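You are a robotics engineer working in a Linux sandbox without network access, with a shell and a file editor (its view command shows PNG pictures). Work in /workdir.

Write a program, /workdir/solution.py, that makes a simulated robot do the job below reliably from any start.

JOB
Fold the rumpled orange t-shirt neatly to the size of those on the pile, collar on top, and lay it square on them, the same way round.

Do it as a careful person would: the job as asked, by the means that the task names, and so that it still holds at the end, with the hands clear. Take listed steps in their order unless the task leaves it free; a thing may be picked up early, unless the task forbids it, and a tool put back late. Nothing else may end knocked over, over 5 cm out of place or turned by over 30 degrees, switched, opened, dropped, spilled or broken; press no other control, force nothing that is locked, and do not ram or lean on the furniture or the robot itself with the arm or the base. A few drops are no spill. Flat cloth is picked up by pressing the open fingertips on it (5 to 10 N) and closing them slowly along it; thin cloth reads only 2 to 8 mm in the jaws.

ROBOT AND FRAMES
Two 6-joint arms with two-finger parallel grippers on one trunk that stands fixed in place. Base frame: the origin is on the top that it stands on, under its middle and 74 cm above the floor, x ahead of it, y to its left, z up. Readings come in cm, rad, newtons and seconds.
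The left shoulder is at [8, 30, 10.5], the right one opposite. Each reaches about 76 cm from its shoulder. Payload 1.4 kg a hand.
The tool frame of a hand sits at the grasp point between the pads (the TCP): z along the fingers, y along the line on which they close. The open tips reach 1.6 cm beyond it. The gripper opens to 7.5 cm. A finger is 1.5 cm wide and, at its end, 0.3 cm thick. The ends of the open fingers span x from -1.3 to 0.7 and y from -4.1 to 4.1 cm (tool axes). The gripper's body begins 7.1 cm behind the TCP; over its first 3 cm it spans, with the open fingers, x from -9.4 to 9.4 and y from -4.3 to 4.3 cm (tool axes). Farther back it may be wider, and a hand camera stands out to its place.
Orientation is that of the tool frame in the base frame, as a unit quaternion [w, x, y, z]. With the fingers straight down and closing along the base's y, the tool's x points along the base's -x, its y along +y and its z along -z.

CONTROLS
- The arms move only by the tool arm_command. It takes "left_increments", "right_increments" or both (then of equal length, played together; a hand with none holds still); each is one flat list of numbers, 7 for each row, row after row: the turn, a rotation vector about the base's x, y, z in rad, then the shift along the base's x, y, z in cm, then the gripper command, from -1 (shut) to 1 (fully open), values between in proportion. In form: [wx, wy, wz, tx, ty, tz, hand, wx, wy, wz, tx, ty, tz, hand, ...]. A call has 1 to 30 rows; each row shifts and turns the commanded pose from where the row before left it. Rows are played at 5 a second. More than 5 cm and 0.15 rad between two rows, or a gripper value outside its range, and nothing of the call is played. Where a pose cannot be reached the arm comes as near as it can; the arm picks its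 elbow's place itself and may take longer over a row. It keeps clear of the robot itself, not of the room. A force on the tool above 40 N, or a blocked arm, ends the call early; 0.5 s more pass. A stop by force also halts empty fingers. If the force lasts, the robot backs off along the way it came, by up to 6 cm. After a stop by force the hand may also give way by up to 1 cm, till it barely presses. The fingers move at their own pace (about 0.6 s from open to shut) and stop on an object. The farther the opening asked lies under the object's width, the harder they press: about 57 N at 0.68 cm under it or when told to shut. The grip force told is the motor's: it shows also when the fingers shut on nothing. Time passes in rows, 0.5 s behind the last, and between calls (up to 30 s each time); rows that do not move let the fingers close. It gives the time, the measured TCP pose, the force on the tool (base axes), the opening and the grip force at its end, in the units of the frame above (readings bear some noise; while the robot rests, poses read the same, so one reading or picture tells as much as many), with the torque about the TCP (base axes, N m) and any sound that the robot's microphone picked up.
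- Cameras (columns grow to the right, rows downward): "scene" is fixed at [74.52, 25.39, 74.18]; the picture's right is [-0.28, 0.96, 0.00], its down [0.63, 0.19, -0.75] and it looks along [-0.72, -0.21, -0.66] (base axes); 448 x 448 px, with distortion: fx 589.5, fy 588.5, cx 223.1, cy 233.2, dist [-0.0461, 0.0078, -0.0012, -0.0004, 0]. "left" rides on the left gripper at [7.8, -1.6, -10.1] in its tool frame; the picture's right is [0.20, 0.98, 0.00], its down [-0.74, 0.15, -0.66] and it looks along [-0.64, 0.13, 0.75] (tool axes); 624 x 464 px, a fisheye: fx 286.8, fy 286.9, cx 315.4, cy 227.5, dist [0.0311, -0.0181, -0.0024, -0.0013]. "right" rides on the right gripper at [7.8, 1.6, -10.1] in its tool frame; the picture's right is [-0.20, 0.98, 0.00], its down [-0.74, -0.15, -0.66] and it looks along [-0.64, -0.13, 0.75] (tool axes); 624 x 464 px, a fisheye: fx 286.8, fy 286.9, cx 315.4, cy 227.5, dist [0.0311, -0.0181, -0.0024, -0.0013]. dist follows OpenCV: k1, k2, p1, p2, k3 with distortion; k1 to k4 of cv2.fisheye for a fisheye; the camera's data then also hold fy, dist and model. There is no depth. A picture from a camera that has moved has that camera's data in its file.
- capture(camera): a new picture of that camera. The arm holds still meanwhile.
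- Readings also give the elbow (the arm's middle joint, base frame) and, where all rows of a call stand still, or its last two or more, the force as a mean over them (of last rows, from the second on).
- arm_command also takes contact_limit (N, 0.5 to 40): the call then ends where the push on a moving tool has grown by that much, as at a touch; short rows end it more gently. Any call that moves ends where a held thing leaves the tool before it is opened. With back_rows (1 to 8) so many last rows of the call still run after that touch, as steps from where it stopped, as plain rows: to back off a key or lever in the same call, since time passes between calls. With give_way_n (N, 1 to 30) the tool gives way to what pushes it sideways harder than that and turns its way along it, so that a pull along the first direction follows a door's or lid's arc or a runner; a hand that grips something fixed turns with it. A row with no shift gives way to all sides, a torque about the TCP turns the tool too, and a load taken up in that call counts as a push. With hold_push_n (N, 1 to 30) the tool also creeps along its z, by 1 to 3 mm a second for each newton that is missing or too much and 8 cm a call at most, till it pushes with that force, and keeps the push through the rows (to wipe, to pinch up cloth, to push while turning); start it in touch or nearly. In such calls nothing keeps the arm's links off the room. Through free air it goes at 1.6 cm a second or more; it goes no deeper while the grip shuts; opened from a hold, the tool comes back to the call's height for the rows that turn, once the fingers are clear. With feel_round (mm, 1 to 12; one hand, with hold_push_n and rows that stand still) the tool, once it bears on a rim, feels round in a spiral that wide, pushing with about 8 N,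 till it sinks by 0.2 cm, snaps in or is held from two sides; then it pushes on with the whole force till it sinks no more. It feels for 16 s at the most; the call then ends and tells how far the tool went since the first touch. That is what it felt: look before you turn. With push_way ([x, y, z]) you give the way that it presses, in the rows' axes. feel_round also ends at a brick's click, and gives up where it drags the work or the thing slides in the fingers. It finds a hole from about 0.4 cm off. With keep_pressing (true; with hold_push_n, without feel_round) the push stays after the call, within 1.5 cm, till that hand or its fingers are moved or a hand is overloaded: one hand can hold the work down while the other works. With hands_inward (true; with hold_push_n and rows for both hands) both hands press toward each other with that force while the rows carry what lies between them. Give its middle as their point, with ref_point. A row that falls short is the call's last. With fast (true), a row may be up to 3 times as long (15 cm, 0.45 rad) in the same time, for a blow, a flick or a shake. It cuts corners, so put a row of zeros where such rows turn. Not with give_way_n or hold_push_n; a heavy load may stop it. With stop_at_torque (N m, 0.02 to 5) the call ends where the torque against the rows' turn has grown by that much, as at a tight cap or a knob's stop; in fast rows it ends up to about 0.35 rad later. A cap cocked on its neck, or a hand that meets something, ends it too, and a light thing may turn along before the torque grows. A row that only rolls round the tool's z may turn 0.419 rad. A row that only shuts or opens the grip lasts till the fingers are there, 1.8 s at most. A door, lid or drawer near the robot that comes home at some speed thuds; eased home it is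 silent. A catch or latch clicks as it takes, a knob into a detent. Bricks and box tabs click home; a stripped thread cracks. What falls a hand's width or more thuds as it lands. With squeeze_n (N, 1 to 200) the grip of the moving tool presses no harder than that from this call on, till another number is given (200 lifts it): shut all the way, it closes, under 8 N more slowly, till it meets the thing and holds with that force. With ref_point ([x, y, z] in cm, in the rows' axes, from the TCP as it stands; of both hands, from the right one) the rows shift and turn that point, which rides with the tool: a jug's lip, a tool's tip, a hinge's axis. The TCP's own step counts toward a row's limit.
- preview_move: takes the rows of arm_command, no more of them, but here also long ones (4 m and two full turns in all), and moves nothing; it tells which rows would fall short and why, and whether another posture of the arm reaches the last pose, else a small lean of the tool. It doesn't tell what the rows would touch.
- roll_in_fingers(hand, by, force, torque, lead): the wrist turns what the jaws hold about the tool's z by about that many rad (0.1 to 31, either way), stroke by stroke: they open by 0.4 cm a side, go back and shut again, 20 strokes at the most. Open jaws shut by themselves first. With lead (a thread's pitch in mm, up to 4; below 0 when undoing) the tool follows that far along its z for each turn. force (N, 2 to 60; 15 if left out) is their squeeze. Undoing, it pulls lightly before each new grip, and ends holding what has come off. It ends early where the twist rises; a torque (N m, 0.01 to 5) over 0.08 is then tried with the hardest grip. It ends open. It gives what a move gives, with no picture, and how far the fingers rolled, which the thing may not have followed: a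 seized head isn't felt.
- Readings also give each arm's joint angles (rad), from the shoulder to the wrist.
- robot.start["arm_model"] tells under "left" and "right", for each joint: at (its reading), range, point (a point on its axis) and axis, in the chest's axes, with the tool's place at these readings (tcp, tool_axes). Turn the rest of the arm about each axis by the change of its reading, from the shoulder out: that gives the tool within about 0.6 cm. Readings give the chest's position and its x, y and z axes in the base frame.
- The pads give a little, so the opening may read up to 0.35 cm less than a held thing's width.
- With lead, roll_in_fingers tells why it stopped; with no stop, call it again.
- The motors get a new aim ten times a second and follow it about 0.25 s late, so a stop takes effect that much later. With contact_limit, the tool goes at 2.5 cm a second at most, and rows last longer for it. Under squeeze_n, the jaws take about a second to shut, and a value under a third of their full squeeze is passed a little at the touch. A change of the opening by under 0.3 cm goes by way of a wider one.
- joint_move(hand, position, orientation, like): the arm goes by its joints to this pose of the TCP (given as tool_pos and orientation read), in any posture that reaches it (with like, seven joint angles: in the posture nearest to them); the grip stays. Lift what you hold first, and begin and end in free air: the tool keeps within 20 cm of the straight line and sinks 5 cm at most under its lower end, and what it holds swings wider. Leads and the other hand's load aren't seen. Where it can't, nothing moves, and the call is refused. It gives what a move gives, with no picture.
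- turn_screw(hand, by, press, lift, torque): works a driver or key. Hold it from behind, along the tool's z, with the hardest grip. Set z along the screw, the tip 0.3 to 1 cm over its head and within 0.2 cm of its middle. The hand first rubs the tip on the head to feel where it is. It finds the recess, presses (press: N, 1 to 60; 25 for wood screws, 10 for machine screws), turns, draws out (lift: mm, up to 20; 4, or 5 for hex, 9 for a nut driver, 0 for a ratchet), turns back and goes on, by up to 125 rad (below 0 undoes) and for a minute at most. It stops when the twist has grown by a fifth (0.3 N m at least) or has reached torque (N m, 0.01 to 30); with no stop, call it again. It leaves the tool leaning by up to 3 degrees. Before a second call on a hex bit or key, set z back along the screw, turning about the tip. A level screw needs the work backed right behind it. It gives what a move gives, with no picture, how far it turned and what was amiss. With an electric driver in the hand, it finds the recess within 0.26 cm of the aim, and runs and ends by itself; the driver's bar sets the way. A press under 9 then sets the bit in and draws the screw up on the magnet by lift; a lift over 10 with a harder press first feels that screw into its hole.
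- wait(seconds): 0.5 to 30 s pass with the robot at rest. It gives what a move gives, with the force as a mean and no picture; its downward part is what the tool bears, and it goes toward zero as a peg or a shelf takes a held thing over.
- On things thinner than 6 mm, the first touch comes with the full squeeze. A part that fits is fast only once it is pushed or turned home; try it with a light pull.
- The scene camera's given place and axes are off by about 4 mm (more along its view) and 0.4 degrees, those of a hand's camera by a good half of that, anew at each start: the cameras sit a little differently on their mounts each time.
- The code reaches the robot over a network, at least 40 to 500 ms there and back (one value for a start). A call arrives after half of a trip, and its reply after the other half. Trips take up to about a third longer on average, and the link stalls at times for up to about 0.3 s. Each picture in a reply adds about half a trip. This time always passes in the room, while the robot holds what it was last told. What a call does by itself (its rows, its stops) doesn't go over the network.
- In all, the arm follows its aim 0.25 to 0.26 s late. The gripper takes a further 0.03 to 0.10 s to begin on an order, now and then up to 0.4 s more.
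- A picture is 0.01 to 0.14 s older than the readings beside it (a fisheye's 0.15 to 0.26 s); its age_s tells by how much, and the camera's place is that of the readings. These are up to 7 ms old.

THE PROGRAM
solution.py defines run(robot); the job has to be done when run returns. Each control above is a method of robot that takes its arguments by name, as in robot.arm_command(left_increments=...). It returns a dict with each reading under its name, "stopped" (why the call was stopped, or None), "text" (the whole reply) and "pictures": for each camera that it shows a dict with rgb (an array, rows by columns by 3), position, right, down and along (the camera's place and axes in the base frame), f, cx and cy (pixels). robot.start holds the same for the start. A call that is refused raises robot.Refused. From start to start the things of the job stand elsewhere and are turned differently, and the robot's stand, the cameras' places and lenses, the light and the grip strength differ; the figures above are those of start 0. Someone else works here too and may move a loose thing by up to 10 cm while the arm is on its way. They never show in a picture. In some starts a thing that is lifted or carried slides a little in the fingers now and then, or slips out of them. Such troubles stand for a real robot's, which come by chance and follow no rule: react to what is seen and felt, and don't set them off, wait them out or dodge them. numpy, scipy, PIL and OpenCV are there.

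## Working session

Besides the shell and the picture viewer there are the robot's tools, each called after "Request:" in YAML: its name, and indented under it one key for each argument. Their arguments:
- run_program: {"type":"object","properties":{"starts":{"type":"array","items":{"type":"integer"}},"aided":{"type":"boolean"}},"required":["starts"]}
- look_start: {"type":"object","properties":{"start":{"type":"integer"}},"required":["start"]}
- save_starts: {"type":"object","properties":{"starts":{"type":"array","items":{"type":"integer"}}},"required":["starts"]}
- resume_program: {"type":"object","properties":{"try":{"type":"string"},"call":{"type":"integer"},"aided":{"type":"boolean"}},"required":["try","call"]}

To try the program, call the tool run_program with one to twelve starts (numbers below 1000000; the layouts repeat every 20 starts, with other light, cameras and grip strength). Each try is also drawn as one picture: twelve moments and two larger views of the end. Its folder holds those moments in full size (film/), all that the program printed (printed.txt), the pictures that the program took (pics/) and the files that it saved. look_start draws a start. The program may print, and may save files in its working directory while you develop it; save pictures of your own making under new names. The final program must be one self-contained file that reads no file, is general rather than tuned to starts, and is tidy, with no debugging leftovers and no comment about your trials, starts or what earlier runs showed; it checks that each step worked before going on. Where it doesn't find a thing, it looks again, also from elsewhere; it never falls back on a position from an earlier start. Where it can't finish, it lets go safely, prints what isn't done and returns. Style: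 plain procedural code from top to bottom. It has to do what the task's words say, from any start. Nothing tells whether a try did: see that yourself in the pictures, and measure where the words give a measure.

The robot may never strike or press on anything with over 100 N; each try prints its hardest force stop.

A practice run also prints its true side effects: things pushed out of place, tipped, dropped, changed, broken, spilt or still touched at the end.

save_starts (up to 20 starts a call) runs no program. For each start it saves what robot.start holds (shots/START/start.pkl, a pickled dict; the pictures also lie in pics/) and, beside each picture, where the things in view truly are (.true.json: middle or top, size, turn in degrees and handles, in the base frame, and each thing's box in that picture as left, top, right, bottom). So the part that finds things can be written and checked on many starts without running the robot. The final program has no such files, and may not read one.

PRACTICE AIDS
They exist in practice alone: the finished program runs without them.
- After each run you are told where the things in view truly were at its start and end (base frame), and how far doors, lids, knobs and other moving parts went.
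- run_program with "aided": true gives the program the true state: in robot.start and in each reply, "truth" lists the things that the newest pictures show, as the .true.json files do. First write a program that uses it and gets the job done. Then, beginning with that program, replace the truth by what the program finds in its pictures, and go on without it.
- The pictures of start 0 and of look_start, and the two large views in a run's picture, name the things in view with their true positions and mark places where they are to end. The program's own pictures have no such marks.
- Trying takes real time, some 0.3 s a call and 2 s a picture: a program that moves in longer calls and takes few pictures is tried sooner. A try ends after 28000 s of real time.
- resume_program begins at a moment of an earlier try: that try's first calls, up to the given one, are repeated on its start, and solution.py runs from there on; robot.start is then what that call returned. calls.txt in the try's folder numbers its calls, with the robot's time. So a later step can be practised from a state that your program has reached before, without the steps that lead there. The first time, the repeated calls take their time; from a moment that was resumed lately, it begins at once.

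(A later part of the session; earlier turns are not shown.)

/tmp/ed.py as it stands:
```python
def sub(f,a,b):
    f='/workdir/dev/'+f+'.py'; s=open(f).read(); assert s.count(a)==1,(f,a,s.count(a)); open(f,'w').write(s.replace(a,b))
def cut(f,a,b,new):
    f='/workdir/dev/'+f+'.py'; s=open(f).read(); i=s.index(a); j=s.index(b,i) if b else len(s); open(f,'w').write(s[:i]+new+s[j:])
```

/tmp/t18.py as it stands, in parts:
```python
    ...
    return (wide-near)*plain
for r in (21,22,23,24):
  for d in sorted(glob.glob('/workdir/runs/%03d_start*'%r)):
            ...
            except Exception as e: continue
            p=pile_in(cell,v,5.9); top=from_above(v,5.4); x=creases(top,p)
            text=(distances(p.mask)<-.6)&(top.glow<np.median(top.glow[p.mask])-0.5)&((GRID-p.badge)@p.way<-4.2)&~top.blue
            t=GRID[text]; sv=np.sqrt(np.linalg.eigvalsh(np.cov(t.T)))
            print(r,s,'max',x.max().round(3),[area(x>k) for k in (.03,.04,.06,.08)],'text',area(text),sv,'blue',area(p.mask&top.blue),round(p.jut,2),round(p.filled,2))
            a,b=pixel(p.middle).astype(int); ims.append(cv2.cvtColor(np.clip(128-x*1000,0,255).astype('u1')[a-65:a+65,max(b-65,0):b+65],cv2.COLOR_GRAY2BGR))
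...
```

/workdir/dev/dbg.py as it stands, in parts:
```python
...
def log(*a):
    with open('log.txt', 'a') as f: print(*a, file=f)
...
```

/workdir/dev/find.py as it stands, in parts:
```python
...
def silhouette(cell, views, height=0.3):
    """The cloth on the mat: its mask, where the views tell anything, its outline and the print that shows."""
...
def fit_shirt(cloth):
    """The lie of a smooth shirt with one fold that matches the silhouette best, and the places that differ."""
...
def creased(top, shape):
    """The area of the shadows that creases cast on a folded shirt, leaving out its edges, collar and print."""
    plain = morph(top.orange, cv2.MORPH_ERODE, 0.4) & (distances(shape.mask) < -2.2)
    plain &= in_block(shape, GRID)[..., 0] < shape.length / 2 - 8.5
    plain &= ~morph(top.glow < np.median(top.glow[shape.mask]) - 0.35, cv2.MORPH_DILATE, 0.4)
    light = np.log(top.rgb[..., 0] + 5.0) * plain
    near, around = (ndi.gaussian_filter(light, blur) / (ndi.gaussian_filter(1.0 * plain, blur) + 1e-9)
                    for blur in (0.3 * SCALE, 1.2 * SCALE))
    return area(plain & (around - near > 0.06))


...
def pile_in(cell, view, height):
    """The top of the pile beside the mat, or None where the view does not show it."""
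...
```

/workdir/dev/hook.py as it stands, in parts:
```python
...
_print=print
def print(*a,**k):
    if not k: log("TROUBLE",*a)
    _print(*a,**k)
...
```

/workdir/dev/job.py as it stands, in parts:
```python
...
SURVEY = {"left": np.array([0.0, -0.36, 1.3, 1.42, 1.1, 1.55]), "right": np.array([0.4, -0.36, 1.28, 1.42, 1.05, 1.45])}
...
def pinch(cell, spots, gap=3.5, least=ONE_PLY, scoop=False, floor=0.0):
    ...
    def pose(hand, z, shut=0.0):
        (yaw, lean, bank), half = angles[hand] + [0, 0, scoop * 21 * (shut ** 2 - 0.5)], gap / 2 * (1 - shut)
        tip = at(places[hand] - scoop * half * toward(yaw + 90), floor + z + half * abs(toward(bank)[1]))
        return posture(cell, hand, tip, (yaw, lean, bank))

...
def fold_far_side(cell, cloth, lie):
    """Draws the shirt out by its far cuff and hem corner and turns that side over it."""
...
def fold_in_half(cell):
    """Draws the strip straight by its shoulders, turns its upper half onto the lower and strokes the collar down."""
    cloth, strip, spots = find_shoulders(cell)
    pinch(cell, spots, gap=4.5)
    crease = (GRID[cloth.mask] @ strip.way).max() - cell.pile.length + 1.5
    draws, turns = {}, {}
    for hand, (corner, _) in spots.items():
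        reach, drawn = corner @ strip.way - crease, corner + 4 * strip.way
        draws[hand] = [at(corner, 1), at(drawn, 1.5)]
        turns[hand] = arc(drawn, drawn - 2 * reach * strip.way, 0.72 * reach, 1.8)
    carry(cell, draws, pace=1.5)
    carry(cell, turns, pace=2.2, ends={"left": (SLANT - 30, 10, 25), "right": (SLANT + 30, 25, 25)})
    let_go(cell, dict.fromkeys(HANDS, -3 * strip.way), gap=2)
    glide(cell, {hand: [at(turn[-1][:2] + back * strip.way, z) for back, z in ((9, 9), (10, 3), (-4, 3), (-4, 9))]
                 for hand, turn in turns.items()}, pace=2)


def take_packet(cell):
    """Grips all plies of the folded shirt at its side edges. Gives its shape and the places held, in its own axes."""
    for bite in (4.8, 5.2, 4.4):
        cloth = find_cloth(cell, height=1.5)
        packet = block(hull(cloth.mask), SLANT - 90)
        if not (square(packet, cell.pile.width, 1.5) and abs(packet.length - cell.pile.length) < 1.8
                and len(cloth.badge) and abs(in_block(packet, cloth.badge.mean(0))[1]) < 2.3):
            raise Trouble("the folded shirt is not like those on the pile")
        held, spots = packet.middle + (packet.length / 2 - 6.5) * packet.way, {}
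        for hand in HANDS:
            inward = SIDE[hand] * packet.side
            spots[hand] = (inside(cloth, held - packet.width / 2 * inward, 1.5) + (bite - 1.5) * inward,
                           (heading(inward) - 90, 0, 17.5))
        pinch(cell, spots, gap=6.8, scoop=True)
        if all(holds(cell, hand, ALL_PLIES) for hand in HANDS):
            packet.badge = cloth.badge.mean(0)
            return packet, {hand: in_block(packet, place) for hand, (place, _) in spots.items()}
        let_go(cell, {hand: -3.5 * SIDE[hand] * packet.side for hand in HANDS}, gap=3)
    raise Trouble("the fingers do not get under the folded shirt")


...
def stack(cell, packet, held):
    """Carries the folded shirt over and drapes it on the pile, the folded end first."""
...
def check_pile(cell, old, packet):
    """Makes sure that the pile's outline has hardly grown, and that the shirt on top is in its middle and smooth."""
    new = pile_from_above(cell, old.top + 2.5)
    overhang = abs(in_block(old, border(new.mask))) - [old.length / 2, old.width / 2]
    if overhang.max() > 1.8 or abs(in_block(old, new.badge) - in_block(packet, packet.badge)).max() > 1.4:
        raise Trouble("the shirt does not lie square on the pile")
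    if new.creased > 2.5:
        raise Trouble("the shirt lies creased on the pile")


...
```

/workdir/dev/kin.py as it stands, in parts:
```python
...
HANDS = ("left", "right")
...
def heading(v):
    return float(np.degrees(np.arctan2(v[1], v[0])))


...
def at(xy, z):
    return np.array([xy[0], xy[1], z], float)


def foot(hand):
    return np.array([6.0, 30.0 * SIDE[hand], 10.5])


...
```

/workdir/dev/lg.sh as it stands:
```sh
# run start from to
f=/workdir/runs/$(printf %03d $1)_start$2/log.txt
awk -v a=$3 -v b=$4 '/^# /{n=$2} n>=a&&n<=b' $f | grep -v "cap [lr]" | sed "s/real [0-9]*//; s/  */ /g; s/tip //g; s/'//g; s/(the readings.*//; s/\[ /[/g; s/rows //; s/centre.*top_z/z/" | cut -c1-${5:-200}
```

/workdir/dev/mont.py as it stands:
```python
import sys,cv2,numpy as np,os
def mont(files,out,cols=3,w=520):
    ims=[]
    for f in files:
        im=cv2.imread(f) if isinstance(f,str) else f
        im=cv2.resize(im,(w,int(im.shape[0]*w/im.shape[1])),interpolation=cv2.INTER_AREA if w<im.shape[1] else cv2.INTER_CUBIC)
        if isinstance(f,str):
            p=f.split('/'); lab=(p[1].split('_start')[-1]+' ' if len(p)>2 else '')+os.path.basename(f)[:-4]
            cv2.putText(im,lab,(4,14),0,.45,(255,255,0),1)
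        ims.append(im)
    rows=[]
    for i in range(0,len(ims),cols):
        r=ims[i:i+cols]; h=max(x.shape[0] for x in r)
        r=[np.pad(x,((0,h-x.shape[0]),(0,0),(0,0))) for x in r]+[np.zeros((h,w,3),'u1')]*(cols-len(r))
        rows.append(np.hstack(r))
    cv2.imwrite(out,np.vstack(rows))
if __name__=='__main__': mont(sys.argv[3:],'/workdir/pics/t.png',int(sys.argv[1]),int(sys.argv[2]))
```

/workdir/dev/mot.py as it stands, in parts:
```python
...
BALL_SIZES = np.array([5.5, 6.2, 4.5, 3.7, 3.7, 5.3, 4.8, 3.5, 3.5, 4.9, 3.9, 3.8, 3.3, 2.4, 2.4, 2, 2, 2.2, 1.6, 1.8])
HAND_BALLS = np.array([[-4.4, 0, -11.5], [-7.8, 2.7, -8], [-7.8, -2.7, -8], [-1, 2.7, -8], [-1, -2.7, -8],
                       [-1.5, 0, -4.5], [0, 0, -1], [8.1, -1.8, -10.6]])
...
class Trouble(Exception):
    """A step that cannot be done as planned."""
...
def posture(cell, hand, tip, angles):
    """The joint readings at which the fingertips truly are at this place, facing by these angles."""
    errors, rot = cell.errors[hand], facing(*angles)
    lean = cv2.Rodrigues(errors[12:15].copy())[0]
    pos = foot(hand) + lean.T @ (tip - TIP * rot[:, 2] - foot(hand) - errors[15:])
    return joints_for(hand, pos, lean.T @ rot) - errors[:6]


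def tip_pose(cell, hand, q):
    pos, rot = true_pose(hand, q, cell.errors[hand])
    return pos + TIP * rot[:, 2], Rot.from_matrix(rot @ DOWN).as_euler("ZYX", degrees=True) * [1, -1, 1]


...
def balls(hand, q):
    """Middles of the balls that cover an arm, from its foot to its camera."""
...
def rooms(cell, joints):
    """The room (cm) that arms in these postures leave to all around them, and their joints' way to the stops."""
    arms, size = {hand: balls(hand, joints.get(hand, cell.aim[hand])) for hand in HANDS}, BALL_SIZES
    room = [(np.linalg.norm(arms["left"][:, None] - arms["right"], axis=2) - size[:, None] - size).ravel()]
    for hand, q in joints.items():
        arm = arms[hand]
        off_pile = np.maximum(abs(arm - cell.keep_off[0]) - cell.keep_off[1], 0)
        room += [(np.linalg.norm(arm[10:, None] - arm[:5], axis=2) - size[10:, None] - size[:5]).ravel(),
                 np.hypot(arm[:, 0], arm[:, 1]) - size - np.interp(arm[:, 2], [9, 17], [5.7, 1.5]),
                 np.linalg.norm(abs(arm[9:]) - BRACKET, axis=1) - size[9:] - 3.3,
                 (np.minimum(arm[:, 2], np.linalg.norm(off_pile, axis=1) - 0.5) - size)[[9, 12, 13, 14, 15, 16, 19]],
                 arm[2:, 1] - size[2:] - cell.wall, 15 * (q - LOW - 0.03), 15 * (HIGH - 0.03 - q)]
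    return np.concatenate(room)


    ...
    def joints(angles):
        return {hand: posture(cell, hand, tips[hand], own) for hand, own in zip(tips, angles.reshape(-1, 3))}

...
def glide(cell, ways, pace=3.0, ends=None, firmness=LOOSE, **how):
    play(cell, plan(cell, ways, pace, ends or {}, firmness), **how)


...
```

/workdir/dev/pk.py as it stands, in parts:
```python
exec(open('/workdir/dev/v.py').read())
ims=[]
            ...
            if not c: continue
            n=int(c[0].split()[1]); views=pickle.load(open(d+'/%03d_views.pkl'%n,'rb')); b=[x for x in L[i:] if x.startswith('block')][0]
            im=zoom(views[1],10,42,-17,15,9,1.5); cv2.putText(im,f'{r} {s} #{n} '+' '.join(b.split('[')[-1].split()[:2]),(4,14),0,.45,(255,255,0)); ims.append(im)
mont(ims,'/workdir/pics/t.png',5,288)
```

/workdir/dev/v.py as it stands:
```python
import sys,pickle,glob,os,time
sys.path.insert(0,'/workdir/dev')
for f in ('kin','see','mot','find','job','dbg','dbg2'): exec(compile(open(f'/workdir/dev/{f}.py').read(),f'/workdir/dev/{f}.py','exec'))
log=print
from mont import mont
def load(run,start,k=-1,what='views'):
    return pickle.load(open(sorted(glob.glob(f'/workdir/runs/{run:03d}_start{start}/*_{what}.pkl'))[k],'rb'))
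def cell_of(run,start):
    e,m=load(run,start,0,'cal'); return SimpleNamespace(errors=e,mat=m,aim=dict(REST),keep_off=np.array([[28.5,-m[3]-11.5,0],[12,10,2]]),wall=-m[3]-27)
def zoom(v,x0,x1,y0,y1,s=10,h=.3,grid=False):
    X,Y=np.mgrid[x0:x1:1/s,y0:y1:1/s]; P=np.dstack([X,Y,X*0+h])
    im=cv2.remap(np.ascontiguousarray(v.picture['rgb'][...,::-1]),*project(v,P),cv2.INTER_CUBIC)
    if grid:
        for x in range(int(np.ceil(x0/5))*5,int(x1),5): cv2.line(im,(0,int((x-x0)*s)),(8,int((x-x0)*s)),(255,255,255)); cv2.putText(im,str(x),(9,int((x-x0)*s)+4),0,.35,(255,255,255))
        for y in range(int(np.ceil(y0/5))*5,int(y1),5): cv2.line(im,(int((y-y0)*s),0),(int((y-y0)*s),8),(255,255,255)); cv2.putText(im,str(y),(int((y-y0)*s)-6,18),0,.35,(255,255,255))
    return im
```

View /workdir/pics/t.png

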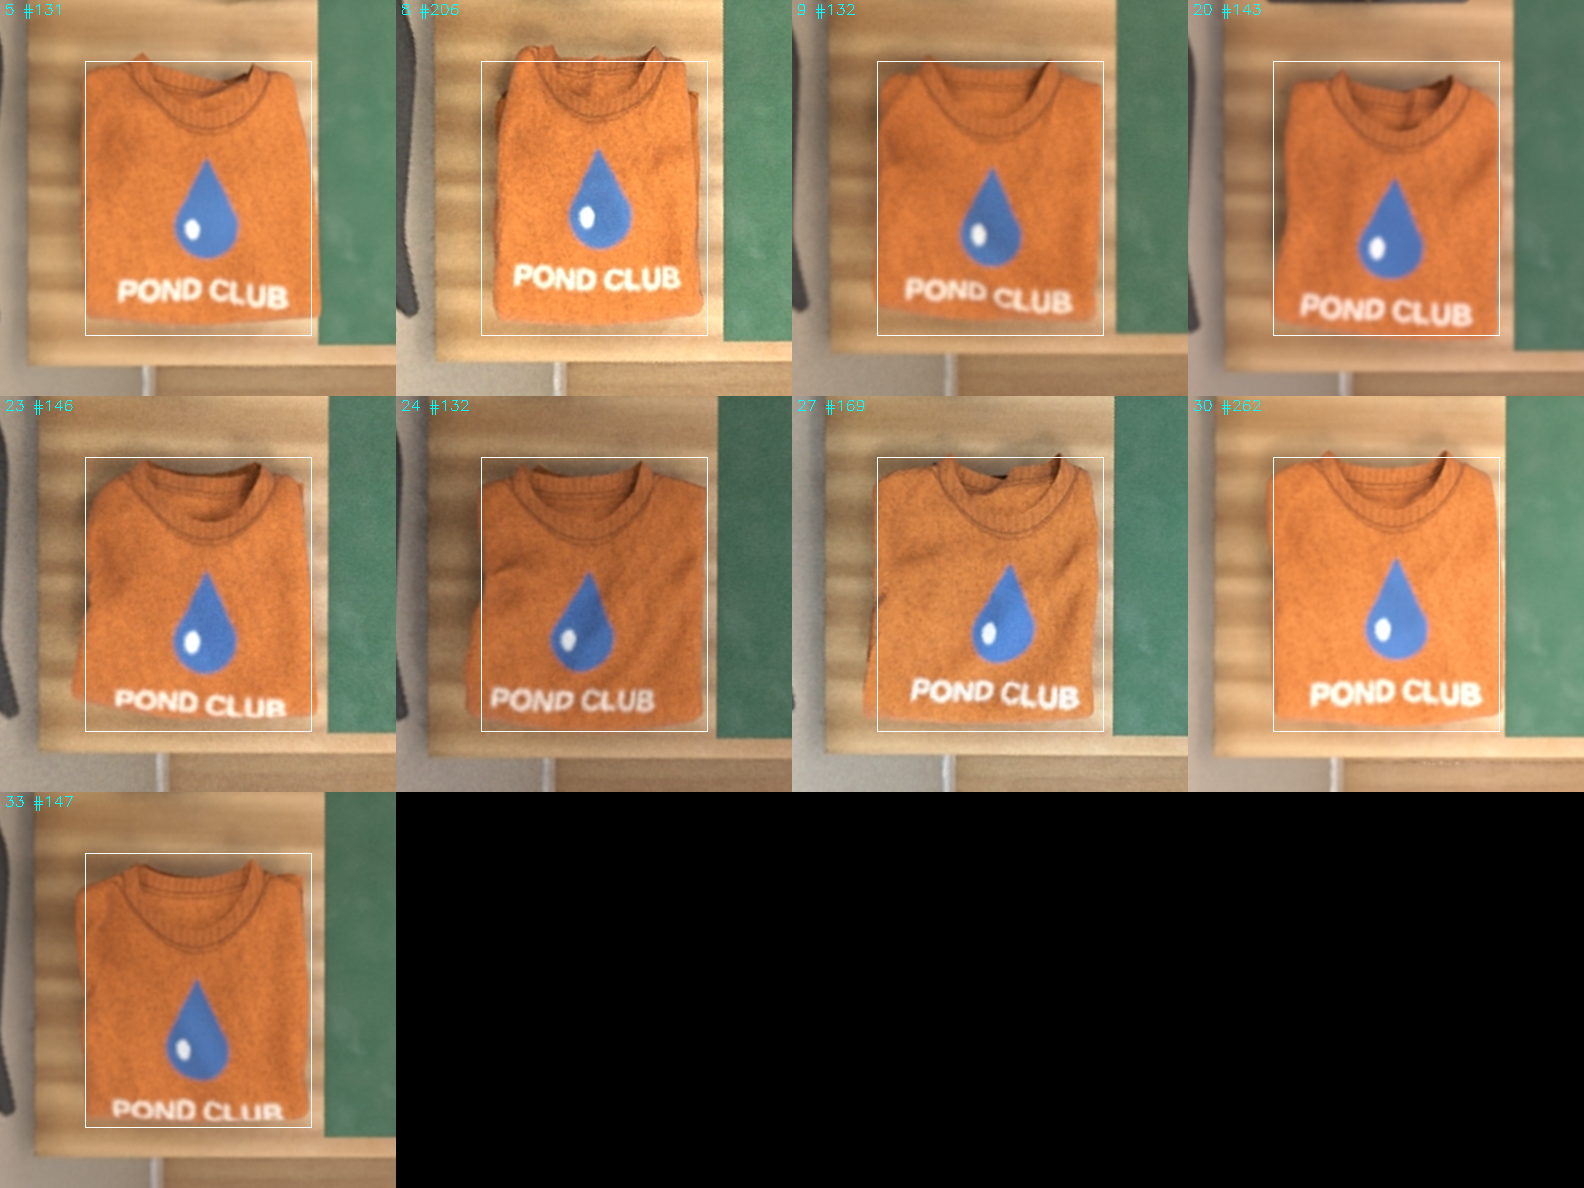

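```bash
cd /workdir; cat > /tmp/t21.py <<'E'
exec(open('/workdir/dev/v.py').read())
ims=[]
for s,n in ((24,264),(31,155),(36,118),(36,232),(30,121),(8,195),(9,121),(20,122),(23,135),(33,136)):
    f=[f for f in sorted(glob.glob(f'/workdir/runs/026_start{s}/*_views.pkl')) if int(os.path.basename(f)[:3])>=n][0]
    v=pickle.load(open(f,'rb')); im=zoom(v[1],8,44,-24,12,8,1.5,True); cv2.putText(im,f'{s} #{n}',(30,280),0,.45,(255,255,0)); ims.append(im)
mont(ims,'/workdir/pics/t.png',5,288)
E
python3 /tmp/t21.py; dev/lg.sh 26 36 105 114 210;  dev/lg.sh 26 24 247 250 330; dev/lg.sh 26 20 130 134 330
```

```text
# 105 cap scene {z: 4.2, own_corners: [[22.4, -13.4, 2.2], [19.4, -13.2, 0.8], [32.8, 16.9, 1.4], [24.8, 20.5, 1.5]], lies_open: 0.49, neck: [29.0, 27.0, 0.2]}
cloth 762 printed 2.16
block [25.8 6.4] 80.75 [42.68 18.22 0.98 0.8 ]
pinch [array([35.6, 24.8]), array([22.2, 26.8])] [[-54.0, 20.0, 0.0], [51.0, 31.0, 0.0]] 0.14
# 106 t 285.3 17 | l [37.6 28.2 9.5] [-54 21 0] err [-0. -0.3 0.5] F [0 0 2] gap 4.47 | r [20.1 22.6 9.2] [51 33 1] err [-0.1 -0.4 0.2] F [0 -4 -1] gap 4.47
ROOM -1.2 [((31, 6), -1.2), ((31, 6), 0.1)]
# 107 t 289.8 13 | l [35.7 24.2 0.4] [-54 22 -1] err [0.1 -0.5 1.8] F [-1 0 13] gap 0.26 | r [23. 28.1 1. ] [51 37 1] err [0.8 1.1 3.3] F [1 2 6] gap 0.31
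# 108 t 291.9 5 | l [35.6 28.5 1.4] [-54 20 -1] err [-0.7 -0.2 -0.1] F [-5 -2 1] gap 0.26 | r [23.2 30.3 2.1] [54 41 3] err [0.3 -0.5 0.6] F [0 1 1] gap 0.31
# 109 t 298.1 22 | l [30.4 -7. 2.3] [-52 17 18] err [0.2 0.8 0.5] F [1 5 2] gap 0.26 | r [16.9 -5.2 2.4] [12 28 17] err [-0. 0.3 0.6] F [-3 2 3] gap 0.31
# 110 t 299.6 3 | l [30.7 -7.8 2.1] [-52 19 19] err [0.5 1. 0.1] F [1 5 -1] gap 2.03 | r [16.5 -6.5 2. ] [10 26 15] err [-0.2 0. -0. ] F [-1 -2 0] gap 1.95
# 111 t 302.3 8 | l [30. -11.4 9.1] [-55 23 17] err [0.3 0.4 -0.4] F [-2 7 -4] gap 3.98 | r [16.1 -9.7 9.2] [2 25 4] err [-0.2 -0.3 -0.2] F [0 -3 -2] gap 4.0
# 112 t 308.6 22 | l [30. -11.2 8.7] [-55 22 16] err [0.4 0.6 -0.3] F [-1 10 -6] gap 3.98 | r [16.4 -9.7 8.8] [2 26 4] err [0.1 -0.2 -0.2] F [0 -2 0] gap 3.98
# 113 t 313.3 19 | l [29.7 17.6 40.2] [66 -14 -53] err [0.2 -0. 0. ] F [1 0 2] gap 0.39 | r [22.1 -8.2 36.2] [-42 -1 45] err [0.2 0.1 -0.5] F [-1 1 -3] gap 0.21
pile 3.3000000000000003 None
# 247 cap scene {z: 3.6, own_corners: [[25.5, -14.0, 1.0], [19.6, -14.0, 1.7], [31.6, 17.6, 1.3], [21.7, 20.2, 1.1]], lies_open: 0.52, neck: [27.2, 27.5, 0.2]}
cloth 793 printed 2.04
block [25.34 6.29] 84.25 [42.91 18.49 1. 0.88]
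pinch [array([34.2, 25.2]), array([20.6, 26.6])] [[-52.0, 23.0, -0.0], [72.0, 28.0, 2.0]] 0.83
# 248 t 646.4 17 | l [36.2 28.9 9.2] [-52 24 1] err [0. -0.2 0.2] F [-1 0 0] gap 4.48 | r [18.3 22.5 10.5] [71 28 4] err [-0.2 -0.1 1.5] F [0 -2 0] gap 4.51
ROOM -1.4 [((31, 6), -1.4), ((31, 6), -0.1)]
# 249 t 648.2 13 | l [34.5 25.4 2.2] [-52 22 -1] err [0.3 0.2 3.5] F [4 0 1] gap 4.48 | r [20.3 26.9 3.2] [71 28 3] err [-0.3 0.2 5.5] F [-2 -3 -2] gap 4.51 left hand out of reach, approached as far as the arm can: row 4 (row 4: the arm would meet the other arm; short by 0.7 cm and 0.035 rad)
ROOM -1.4 [((31, 6), -1.4), ((31, 6), -0.1)]
# 250 t 650.0 14 | l [34.1 25.2 2.2] [-52 22 -1] err [-0. -0. 3.5] F [6 0 0] gap 4.48 | r [20.7 26.4 2. ] [72 28 2] err [0.1 -0.2 4.3] F [0 0 0] gap 4.45 left hand out of reach, approached as far as the arm can: row 5 (row 5: the arm would meet the other arm; short by 0.4 cm and 0.017 rad)
ROOM -1.4 [((31, 6), -1.4), ((31, 6), -0.1)]
# 130 cap scene {z: 3.8, own_corners: [[26.1, -12.0, 1.7], [21.3, -12.7, 1.0], [29.9, -8.0, 1.3], [22.8, -4.9, 1.0]], lies_open: 0.27, neck: [24.4, -14.8, 0.2]}
cloth 410 printed 67.0
block [26.65 -4.13] -98.25000000000001 [21.99 19.29 0.99 0.86]
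pinch [array([21.66, -7.73]), array([29.74, -8.47])] [[-98.0, 0.0, 17.0], [82.0, 0.0, 17.0]] 0.0
# 131 t 361.7 24 | l [16.6 -3. 10.2] [-98 1 7] err [0.3 0. 0.7] F [0 1 1] gap 6.84 | r [35.1 -13.2 9.9] [81 3 5] err [0.1 -0. 0.5] F [-2 0 0] gap 6.75
ROOM 0.4 [((9, 5), 0.6), ((11, 3), 0.5), ((11, 3), 0.4)]
# 132 t 363.2 20 | l [17.6 -5.4 7.9] [-98 1 6] err [-3.4 2.4 10.2] F [-3 6 -2] gap 6.84 | r [34.2 -11.1 8. ] [81 3 5] err [4. -2.7 10. ] F [4 1 2] gap 6.75 right hand out of reach, approached as far as the arm can: row 2 (row 2: the arm would meet the other arm; short by 0.7 cm and 0.017 rad)
ROOM 0.4 [((9, 5), 0.6), ((11, 3), 0.5), ((11, 3), 0.4)]
# 133 t 365.2 20 | l [18.3 -7.8 5. ] [-99 4 7] err [-2.8 0.1 7.3] F [0 -1 -1] gap 6.84 | r [33.3 -9. 4.9] [81 3 5] err [3. -0.6 6.9] F [0 0 0] gap 6.75 the right upper arm leant on something, up to 12 N stopped in row 6 (right hand): the arm was blocked; the commanded pose is now the measured one
ROOM 0.4 [((9, 5), 0.6), ((11, 3), 0.5), ((11, 3), 0.4)]
# 134 t 370.6 20 | l [22. -8.5 0.8] [-99 2 31] err [0.3 -0.7 2.9] F [-2 -1 9] gap 0.85 | r [30.1 -8.7 0.6] [81 1 26] err [0.3 -0.2 2.5] F [-1 -2 9] gap 0.65
== stack 134
```

View /workdir/pics/t.png

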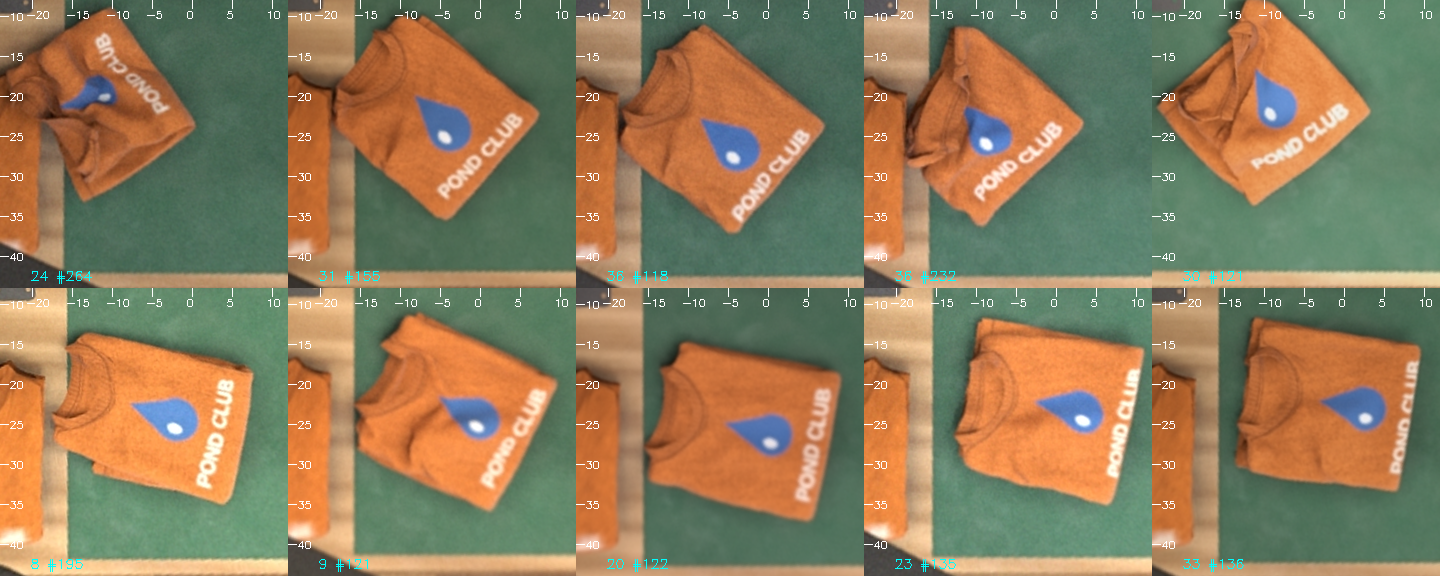

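```bash
cd /workdir; grep -c "leant" runs/02[2-6]*/log.txt | grep -v ":0"; grep -h -o "the [a-z ]* leant[^N]*N" runs/0*/log.txt | sort | uniq -c; cat > dev/rm.py <<'E'
import sys,glob,re,collections,ast
C=collections.defaultdict(list)
for d in sorted(glob.glob('/workdir/runs/%03d_start*'%int(sys.argv[1]))):
    st=''
    for l in open(d+'/log.txt'):
        if l.startswith('=='): st=l.split()[1]
        if l.startswith('ROOM'):
            x=ast.literal_eval(l[l.index('['):]); k,v=min(x,key=lambda e:e[1]); C[st,k].append(float(l.split()[1]))
        if l[0]=='#' and ' t ' in l:
            m=re.search(r'gap [\d.]+ ([a-z].*)$',l)
            if m: C['TEXT',re.sub(r'[\d.]+','#',m[1])[:90]].append(0)
for k,v in sorted(C.items(),key=lambda e:str(e[0])): print(k,len(v),min(v))
E
python3 dev/rm.py 26
```

```text
runs/024_start30/log.txt:2
runs/026_start20/log.txt:1
runs/026_start24/log.txt:2
runs/026_start30/log.txt:5
      1 the left forearm leant on something, up to 10 N
      2 the left forearm leant on something, up to 4 N
      1 the left forearm leant on something, up to 5 N
      1 the left forearm leant on something, up to 9 N
      1 the right forearm leant on something, up to 19 N
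      1 the right forearm leant on something, up to 21 N
      1 the right forearm leant on something, up to 4 N
      2 the right forearm leant on something, up to 48 N
      2 the right forearm leant on something, up to 5 N
      4 the right forearm leant on something, up to 6 N
      1 the right upper arm leant on something, up to 12 N
('TEXT', 'left hand out of reach, approached as far as the arm can: row # (row #: the arm would meet') 4 0
('TEXT', 'right hand out of reach, approached as far as the arm can: row # (row #: the arm would mee') 1 0
('TEXT', 'stopped in row # (left hand): the held thing left the tool; the commanded pose is now the ') 2 0
('TEXT', 'stopped in row # (right hand): the held thing left the tool; the commanded pose is now the') 4 0
('TEXT', 'the left forearm leant on something, up to # N') 4 0
('TEXT', 'the right forearm leant on something, up to # N') 3 0
('TEXT', 'the right upper arm leant on something, up to # N stopped in row # (right hand): the arm w') 1 0
('fold_in_half', (31, 6)) 19 -1.4
('hang_and_lay', (11, 11)) 1 0.1
('hang_and_lay', (22, 1)) 32 0.2
('take_packet', (11, 3)) 3 0.4
('trail', (25, 8)) 1 -0.7
```

```bash
cd /workdir; grep -B3 -H "leant" runs/024_start30/log.txt runs/026_start{24,30}/log.txt | grep -E "leant|pinch" | sed 's/runs.//; s/.log.txt//; s/real [0-9]*//; s/  */ /g; s/tip //g; s/\[ /[/g' | cut -c1-250; grep -H "held thing" runs/026*/log.txt | sed 's/runs.//; s/.log.txt//; s/real [0-9]*//; s/  */ /g; s/tip //g; s/\[ /[/g' | cut -c1-220
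```

```text
024_start30-pinch [array([35.6, 24. ]), array([19.6, 26.4])] [[-55.0, 27.0, -0.0], [77.0, 27.0, 4.0]] 2.93
024_start30:# 108 t 252.8 rows 14 | l [35.8 22.9 0.5] [-54 31 -2] err [0.2 -1. 1.9] F [-3 1 11] gap 0.32 | r [21. 27.8 0.8] [77 32 1] err [1.4 1.3 3.2] F [2 -3 5] gap 0.44 the right forearm leant on something, up to 5 N
024_start30:# 112 t 263.4 rows 8 | l [31.1 -10.6 8.9] [-51 18 23] err [0.3 0.2 -0.6] F [-1 3 -2] gap 3.98 | r [14.7 -9. 8.7] [17 26 24] err [-0. -0.1 -0.8] F [1 -1 -4] gap 4.03 the right forearm leant on something, up to 4 N
026_start24:# 253 t 663.5 rows 12 | l [34.5 24.1 0.4] [-50 27 -2] err [0.3 -1. 2.2] F [-5 1 17] gap 0.28 | r [22.2 28.3 0.7] [73 33 -2] err [1.5 1.5 3.8] F [0 -6 9] gap 0.34 the left forearm leant on something, up to 9 N
026_start24:# 254 t 665.8 rows 6 | l [33.5 29.1 1.1] [-51 21 -3] err [-1.1 -0.1 -0.4] F [-4 -2 0] gap 0.25 | r [21.7 30.4 1.5] [76 38 5] err [0.7 -0.2 -0. ] F [-2 -8 0] gap 0.34 the left forearm leant on something, up to 10 N
026_start30:# 111 t 266.9 rows 8 | l [29.1 -11.2 9. ] [-53 17 21] err [0.4 0.4 -0.5] F [2 -4 0] gap 3.98 | r [15.3 -8.8 8.7] [15 30 24] err [-0.1 -0.3 -0.8] F [2 0 0] gap 4.0 the right forearm leant on something, up to 6 N
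026_start30:# 112 t 272.4 rows 20 | l [29. -11.3 9. ] [-54 18 21] err [0.3 0.3 -0. ] F [-3 9 -3] gap 3.98 | r [15.5 -8.4 8.7] [14 31 25] err [0.1 0. -0.3] F [1 1 0] gap 4.0 the right forearm leant on something, up to 5 N
026_start30:# 241 t 601.3 rows 8 | l [30.5 -11.5 8.9] [-52 19 21] err [0.4 0.1 -0.6] F [1 -1 0] gap 3.98 | r [16. -10. 8.6] [16 30 23] err [-0.1 -0.2 -0.9] F [0 0 -2] gap 4.03 the right forearm leant on something, up to 6 N
026_start30:# 242 t 606.6 rows 20 | l [30.6 -11.6 9.3] [-52 20 20] err [0.5 0.1 0.3] F [-3 9 -3] gap 3.98 | r [16.3 -9.5 8.6] [15 31 24] err [0.2 0.2 -0.4] F [-2 2 -4] gap 4.03 the left forearm leant on something, up to 5 N
026_start30:# 243 t 611.1 rows 19 | l [29.8 17.4 39.4] [69 -16 -50] err [0.2 -0.2 0.1] F [2 -2 2] gap 0.39 | r [22.1 -9.2 35.1] [-38 3 42] err [0.2 0.2 -0.1] F [-1 0 -4] gap 0.25 the left forearm leant on something, up to 4 N
026_start24:# 155 t 385.9 rows 11 | l [25.3 15.1 1.2] [-30 1 -2] err [-0.2 -0.8 2.3] F [-2 2 3] gap 2.02 stopped in row 9 (left hand): the held thing left the tool; the commanded pose is now the measured one
026_start27:# 180 t 421.6 rows 14 | r [28. -28. 5.2] [0 1 0] err [0.1 0. 1.8] F [2 -1 4] gap 4.6 stopped in row 9 (right hand): the held thing left the tool; the commanded pose is now the measured one
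026_start27:# 181 t 423.2 rows 6 | r [28. -28. 5.2] [0 1 0] err [0.1 -0. 1.8] F [1 0 4] gap 2.01 stopped in row 4 (right hand): the held thing left the tool; the commanded pose is now the measured one
026_start36:# 243 t 651.6 rows 11 | l [22.9 0.6 1. ] [-29 1 -3] err [-0.3 -0.5 2.5] F [1 -2 1] gap 1.22 stopped in row 10 (left hand): the held thing left the tool; the commanded pose is now the measured one
026_start8:# 217 t 571.7 rows 14 | r [28.3 -26.3 5. ] [0 1 2] err [0.1 0.9 1.5] F [-1 0 3] gap 3.41 stopped in row 10 (right hand): the held thing left the tool; the commanded pose is now the measured one
026_start8:# 218 t 573.3 rows 5 | r [28.3 -26.3 4.9] [0 1 2] err [0.1 0.8 1.4] F [0 0 2] gap 1.74 stopped in row 3 (right hand): the held thing left the tool; the commanded pose is now the measured one
```

```bash
cd /workdir; cat > /tmp/t22.py <<'E'
exec(open('/workdir/dev/v.py').read())
import re
def tb(cell,h,q):
    e=cell.errors[h]; return foot(h)+e[15:]+(balls(h,q+e[:6])-foot(h))@cv2.Rodrigues(e[12:15].copy())[0].T
out=[]
for r in map(int,sys.argv[1:]):
  for d in sorted(glob.glob('/workdir/runs/%03d_start*'%r)):
    s=int(d.split('start')[1]); cell=cell_of(r,s); st=''
    if s==30: print({h:cell.errors[h][[0,1,2,3,4,5,12,13,14,15,16,17]] for h in HANDS})
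    for l in open(d+'/log.txt'):
        if l.startswith('=='): st=l.split()[1]
        m=re.findall(r'tip \[([^]]*)\] \[([^]]*)\]',l)
        if len(m)==2 and st:
            q={h:posture(cell,h,np.array(a.split(),float),np.array(b.split(),float)) for h,(a,b) in zip(HANDS,m)}; o=[]
            for f in (lambda h:balls(h,q[h]),lambda h:tb(cell,h,q[h])):
                x=(np.linalg.norm(f('left')[:,None]-f('right'),axis=2)-BALL_SIZES[:,None]-BALL_SIZES).ravel(); o+=[float(x.min().round(1)),divmod(int(x.argmin()),20)]
            out.append((o[2],o,r,s,l.split()[1],st,'LEANT' if 'leant' in l else ''))
out.sort()
for i,o in enumerate(out):
    if i<22 or o[-1]: print(i,*o[1:])
E
python3 /tmp/t22.py 24 26
```

```text
{'left': array([ 0.  ,  0.  , -0.  , -0.02,  0.02,  0.  ,  0.  , -0.01, -0.  , -0.59, -0.44, -0.18]), 'right': array([ 0.  ,  0.  ,  0.  ,  0.07,  0.02, -0.04, -0.  , -0.01,  0.  ,  1.34, -0.21, -0.44])}
{'left': array([ 0.  ,  0.  , -0.  , -0.01,  0.02, -0.  ,  0.  , -0.01, -0.  , -0.59, -0.44, -0.22]), 'right': array([ 0.  ,  0.  ,  0.  ,  0.07,  0.02, -0.04, -0.  , -0.01,  0.  ,  1.34, -0.2 , -0.43])}
0 [-0.2, (19, 14), -0.9, (16, 13)] 26 24 255 fold_in_half 
1 [-0.6, (11, 3), -0.6, (11, 3)] 26 20 134 take_packet 
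2 [0.8, (19, 14), -0.6, (16, 13)] 26 33 124 fold_in_half 
3 [-0.1, (19, 14), -0.4, (19, 14)] 26 24 257 fold_in_half 
4 [-0.7, (19, 14), -0.3, (19, 14)] 26 24 258 fold_in_half 
5 [1.0, (11, 11), -0.3, (11, 11)] 24 33 232 fold_far_side 
6 [1.3, (19, 14), -0.2, (16, 13)] 26 33 125 fold_in_half 
7 [1.4, (9, 11), -0.2, (16, 13)] 26 30 112 fold_in_half LEANT
8 [1.2, (11, 11), -0.1, (11, 11)] 24 33 231 fold_far_side 
9 [1.4, (9, 11), -0.1, (9, 11)] 26 30 241 fold_in_half LEANT
10 [1.2, (11, 11), 0.0, (11, 11)] 24 33 230 fold_far_side 
11 [1.6, (9, 11), 0.0, (16, 13)] 26 30 111 fold_in_half LEANT
12 [2.4, (1, 16), -0.0, (1, 16)] 24 26 108 fold_in_half 
13 [-0.5, (19, 14), 0.1, (19, 14)] 26 23 126 fold_in_half 
14 [0.8, (11, 11), 0.1, (11, 11)] 24 30 218 fold_far_side 
15 [1.0, (11, 11), 0.1, (11, 11)] 24 26 99 fold_far_side 
16 [1.2, (19, 14), 0.1, (16, 13)] 26 9 110 fold_in_half 
17 [1.4, (8, 11), 0.1, (8, 11)] 24 34 127 fold_in_half 
18 [1.4, (19, 17), 0.1, (16, 13)] 26 9 109 fold_in_half 
19 [2.1, (16, 14), 0.1, (12, 13)] 26 33 127 fold_in_half 
20 [0.1, (19, 14), 0.2, (19, 14)] 26 24 112 fold_in_half 
21 [0.2, (19, 14), 0.2, (19, 14)] 26 24 256 fold_in_half 
26 [1.7, (9, 11), 0.3, (9, 11)] 26 30 242 fold_in_half LEANT
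29 [1.8, (9, 11), 0.3, (9, 11)] 24 30 112 fold_in_half LEANT
41 [0.9, (9, 6), 0.5, (11, 4)] 26 20 133 take_packet LEANT
48 [0.6, (8, 11), 0.6, (8, 11)] 24 30 108 fold_in_half LEANT
61 [0.3, (8, 11), 0.7, (9, 11)] 26 24 253 fold_in_half LEANT
158 [0.8, (8, 11), 1.5, (16, 13)] 26 24 254 fold_in_half LEANT
1741 [23.4, (19, 19), 23.3, (19, 19)] 26 30 243 fold_in_half LEANT
```

```bash
cd /workdir; sed -i 's/for r in (21,22,23,24)/for r in (23,24,26)/; s/<-1.5)/<-2.2)/; s/pile_in(cell,v,5.9); top=from_above(v,5.4)/pile_in(cell,v,6.6); top=from_above(v,6.1)/; s/(.03,.04,.06,.08)/(.06,.08,.1,.12)/' /tmp/t18.py; python3 /tmp/t18.py | sed 's/np.float64//g' | grep -v "^23 [12]"
```

```text
23 5 max 0.242 [(11.36), (6.6), (2.84), (1.24)] text 30.0 [1.42 5.62] blue 27.48 1.0 0.96
24 25 max 0.039 [(0.0), (0.0), (0.0), (0.0)] text 24.8 [0.59 4.37] blue 22.48 0.83 0.99
24 26 max 0.044 [(0.0), (0.0), (0.0), (0.0)] text 23.12 [0.63 4.47] blue 21.96 0.54 0.99
24 27 max 0.32 [(4.4), (2.48), (1.32), (0.76)] text 17.88 [0.9  5.57] blue 21.6 0.36 0.98
24 32 max 0.072 [(0.44), (0.0), (0.0), (0.0)] text 26.72 [0.68 4.98] blue 23.28 0.35 0.99
24 34 max 0.063 [(0.12), (0.0), (0.0), (0.0)] text 25.2 [0.68 4.58] blue 22.84 0.29 0.99
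26 20 max 0.068 [(0.36), (0.0), (0.0), (0.0)] text 26.44 [0.6  4.93] blue 22.2 0.36 0.99
26 23 max 0.079 [(0.64), (0.0), (0.0), (0.0)] text 16.52 [0.4  4.77] blue 21.88 0.65 0.98
26 24 max 0.092 [(2.56), (0.44), (0.0), (0.0)] text 23.48 [0.57 4.95] blue 21.36 0.36 0.99
26 27 max 0.112 [(2.8), (0.6), (0.12), (0.0)] text 21.92 [0.56 4.43] blue 21.36 0.38 0.98
26 30 max 0.035 [(0.0), (0.0), (0.0), (0.0)] text 25.64 [0.61 4.46] blue 21.8 0.37 0.99
26 33 max 0.053 [(0.0), (0.0), (0.0), (0.0)] text 16.2 [0.45 5.11] blue 21.72 0.38 0.99
26 5 max 0.059 [(0.0), (0.0), (0.0), (0.0)] text 26.16 [0.74 4.62] blue 22.32 0.57 1.0
26 8 max 0.075 [(0.44), (0.0), (0.0), (0.0)] text 28.0 [1.01 4.95] blue 22.4 0.45 0.98
26 9 max 0.06 [(0.0), (0.0), (0.0), (0.0)] text 23.28 [0.56 4.92] blue 20.48 0.32 0.99
```

```bash
cd /workdir; cat > /tmp/e.py <<'E'
exec(open('/tmp/ed.py').read())
sub('find','around - near > 0.06','around - near > 0.09')
sub('job','new.creased > 2.5','new.creased > 0.8')
sub('job','old.top + 2.5','old.top + 3.2')
sub('job','overhang.max() > 1.8','overhang.max() > 2.0')
sub('job','packet.badge)).max() > 1.4','packet.badge)).max() > 1.8')
cut('job','''    glide(cell, {hand: [at(turn[-1][:2] + back''','''

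def take_packet''','')
cut('mot','''    arms, size = {hand: balls''','''        off_pile =''','''    both, size = cell.aim | joints, BALL_SIZES
    read = {hand: balls(hand, q) for hand, q in both.items()}
    real = {hand: balls(hand, q + cell.errors[hand][:6]) + cell.errors[hand][15:] for hand, q in both.items()}
    apart = np.minimum(*(np.linalg.norm(arms["left"][:, None] - arms["right"], axis=2) for arms in (read, real)))
    room = [(apart - BERTHS[:, None] - BERTHS).ravel()]
    for hand, q in joints.items():
        arm = read[hand]
''')
sub('mot','HAND_BALLS = ','BERTHS = BALL_SIZES + 0.5 * (np.arange(20) < 12)\nHAND_BALLS = ')
sub('job','scoop * 21 * (shut ** 2 - 0.5)','scoop * 21 * (shut ** 2 - 1)')
sub('job','(heading(inward) - 90, 0, 17.5)','(heading(inward) - 90, 5, 28)')
E
python3 /tmp/e.py; python3 --version; cat > dev/replay.py <<'E'
exec(open('/workdir/dev/v.py').read())
log=lambda *a:None
import re
def play(cell,paths,gaps=None,rest=0):
    n=max(map(len,paths.values())); R=[rooms(cell,{h:p[min(i,len(p)-1)] for h,p in paths.items()}) for i in range(n)]
    x=np.array([r[:400] for r in R]); i=np.unravel_index(x.argmin(),x.shape)
    for h,p in paths.items(): cell.aim[h]=p[-1]
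    a=[tip_pose(cell,h,cell.aim[h])[1].round().astype(int).tolist() for h in paths]
    if x.min()<0.9: O.append(f'{len(O)}:{x.min():.1f}{divmod(int(i[1]),20)}@{i[0]}/{n}')
    else: O.append('')
    if len(O)-1 in SHOW: O[-1]+=str(a).replace(' ','')
def holds(*a): return True
def tug(*a): raise Trouble('TUG')
stage=sys.argv[1]; SHOW=eval(sys.argv[2])
for r in map(int,sys.argv[3:]):
  for d in sorted(glob.glob('/workdir/runs/%03d_start*'%r)):
    s=int(d.split('start')[1]); L=open(d+'/log.txt').read().split('\n')
    for i,l in enumerate(L):
        if l.startswith('== '+stage):
            c=[x for x in L[i:] if ' cap scene' in x]
            if not c: continue
            n=int(c[0].split()[1]); views=pickle.load(open(d+'/%03d_views.pkl'%n,'rb')); cell=cell_of(r,s); cell.missed=[]; cell.aim=dict(SURVEY); cell.gap=dict.fromkeys(HANDS,0)
            cell.pile=pile=pile_in(cell,load(r,s,0,'pile'),3.3); cell.keep_off=np.array([at(pile.middle, 0), [pile.length / 2 + 1, pile.width / 2 + 0.5, 1.8]]); cell.wall=min(-43,pile.middle[1]-pile.width/2-6)
            find_cloth=lambda cell,hands=0,height=.3:silhouette(cell,views,height); O=[]; t=time.time()
            try:
                if stage=='take_packet': stack(cell,*take_packet(cell))
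                elif stage=='fold_far_side':
                    c0=silhouette(cell,pickle.load(open(d+'/%03d_views.pkl'%int(l.split()[2]),'rb'))); tug=lambda *a:None; fold_far_side(cell,c0,fit_shirt(c0)[0])
                else: fold_in_half(cell)
            except Trouble as e: O.append(str(e))
            _print(r,s,n,*[o for o in O if o],round(time.time()-t,1))
E
python3 dev/replay.py fold_in_half 1,3,5 24 26; python3 dev/replay.py take_packet 1,2,4 26
```

```text
Python 3.13.15Traceback (most recent call last):
  File "/workdir/dev/replay.py", line 31, in <module>
    _print(r,s,n,*[o for o in O if o],round(time.time()-t,1))
    ^^^^^^
NameError: name '_print' is not defined. Did you mean: 'print'?
Traceback (most recent call last):
  File "/workdir/dev/replay.py", line 31, in <module>
    _print(r,s,n,*[o for o in O if o],round(time.time()-t,1))
    ^^^^^^
NameError: name '_print' is not defined. Did you mean: 'print'?
```

```bash
cd /workdir; sed -i 's/_print(/print(/' dev/replay.py; python3 dev/replay.py fold_in_half 1,3,5 26; python3 dev/replay.py take_packet 1,2,4 26
```

```text
26 18 261 [[-56,20,0],[47,33,0]] [[-51,15,20],[6,37,24]] [[-54,18,19],[-3,34,12]] 2.5
26 20 106 [[-55,20,0],[44,31,0]] [[-55,20,17],[1,31,15]] [[-57,22,14],[-8,34,4]] 2.2
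26 23 119 [[-55,21,0],[53,29,0]] [[-56,19,16],[10,31,12]] [[-59,22,15],[2,30,2]] 3.2
26 24 105 1:0.6(8, 11)@3/13[[-53,21,0],[70,27,1]] [[-55,18,18],[8,28,13]] [[-57,21,15],[0,29,2]] 2.0
26 24 247 TUG 0.2
26 27 142 1:0.9(8, 11)@3/13[[-57,21,0],[65,30,0]] [[-57,20,18],[13,35,13]] [[-59,22,17],[5,36,3]] 2.4
26 30 105 [[-57,20,0],[58,31,0]] [[-51,17,21],[13,38,23]] [[-53,18,20],[13,39,23]] 2.7
26 30 235 [[-55,21,0],[63,29,0]] [[-50,14,22],[10,33,25]] [[-54,19,20],[9,35,25]] 3.6
26 31 142 [[-56,20,0],[48,32,0]] [[-58,17,16],[10,36,12]] [[-61,20,15],[0,36,2]] 2.5
26 33 120 [[-60,20,0],[46,34,0]] [[-62,13,8],[19,37,11]] [[-65,14,6],[10,37,0]] 2.6
26 36 105 [[-54,21,0],[51,31,0]] [[-54,19,18],[6,31,15]] [[-57,22,16],[-3,32,4]] 2.4
26 36 219 [[-56,21,0],[49,32,0]] [[-55,20,17],[12,34,16]] [[-57,22,17],[3,34,5]] 2.1
26 5 104 1:0.6(8, 11)@3/13[[-55,19,0],[61,28,0]] [[-51,16,22],[8,36,24]] [[-55,20,20],[7,37,24]] 2.7
26 8 179 [[-58,9,0],[40,39,0]] [[-55,16,11],[-8,41,19]] [[-58,19,10],[-18,43,12]] 1.6
26 9 105 [[-58,20,0],[53,31,0]] [[-59,18,16],[20,34,12]] [[-62,20,15],[12,33,1]] 1.9
26 18 277 [[-101,5,28],[79,5,28]] [[-102,10,38],[80,22,-13]] [[179,1,25],[-1,0,11]] 1.9
26 20 122 [[-101,5,28],[79,5,28]] [[-102,8,38],[79,22,-14]] [[-180,0,22],[0,0,14]] 1.9
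26 23 135 [[-102,5,28],[78,5,28]] [[-102,7,34],[78,21,-6]] [[180,0,22],[0,0,13]] 1.7
26 24 121 [[-103,5,28],[77,5,28]] [[-103,8,35],[77,20,-8]] [[180,0,22],[0,0,13]] 1.7
26 27 158 1:0.7(11, 3)@3/19[[-100,5,28],[78,5,28]] [[-102,15,27],[78,23,-11]] [[179,0,22],[-1,0,12]] 1.8
26 30 121 the folded shirt is not like those on the pile 0.1
26 30 251 [[-100,5,28],[80,5,28]] [[-101,9,38],[80,20,-11]] [[177,12,37],[-2,0,5]] 1.7
26 33 136 [[-98,5,28],[82,5,28]] [[-99,10,38],[82,19,-9]] [[179,0,22],[0,0,10]] 1.8
26 5 120 [[-101,5,28],[79,5,28]] [[-102,11,33],[79,22,-11]] [[179,9,37],[0,0,7]] 2.0
26 8 195 [[-103,5,28],[78,5,28]] [[-103,8,37],[78,23,-15]] [[-180,0,22],[0,0,17]] 2.8
26 9 121 [[-115,5,28],[65,5,28]] [[-115,5,28],[64,22,2]] [[-180,0,22],[0,0,12]] 1.6
```

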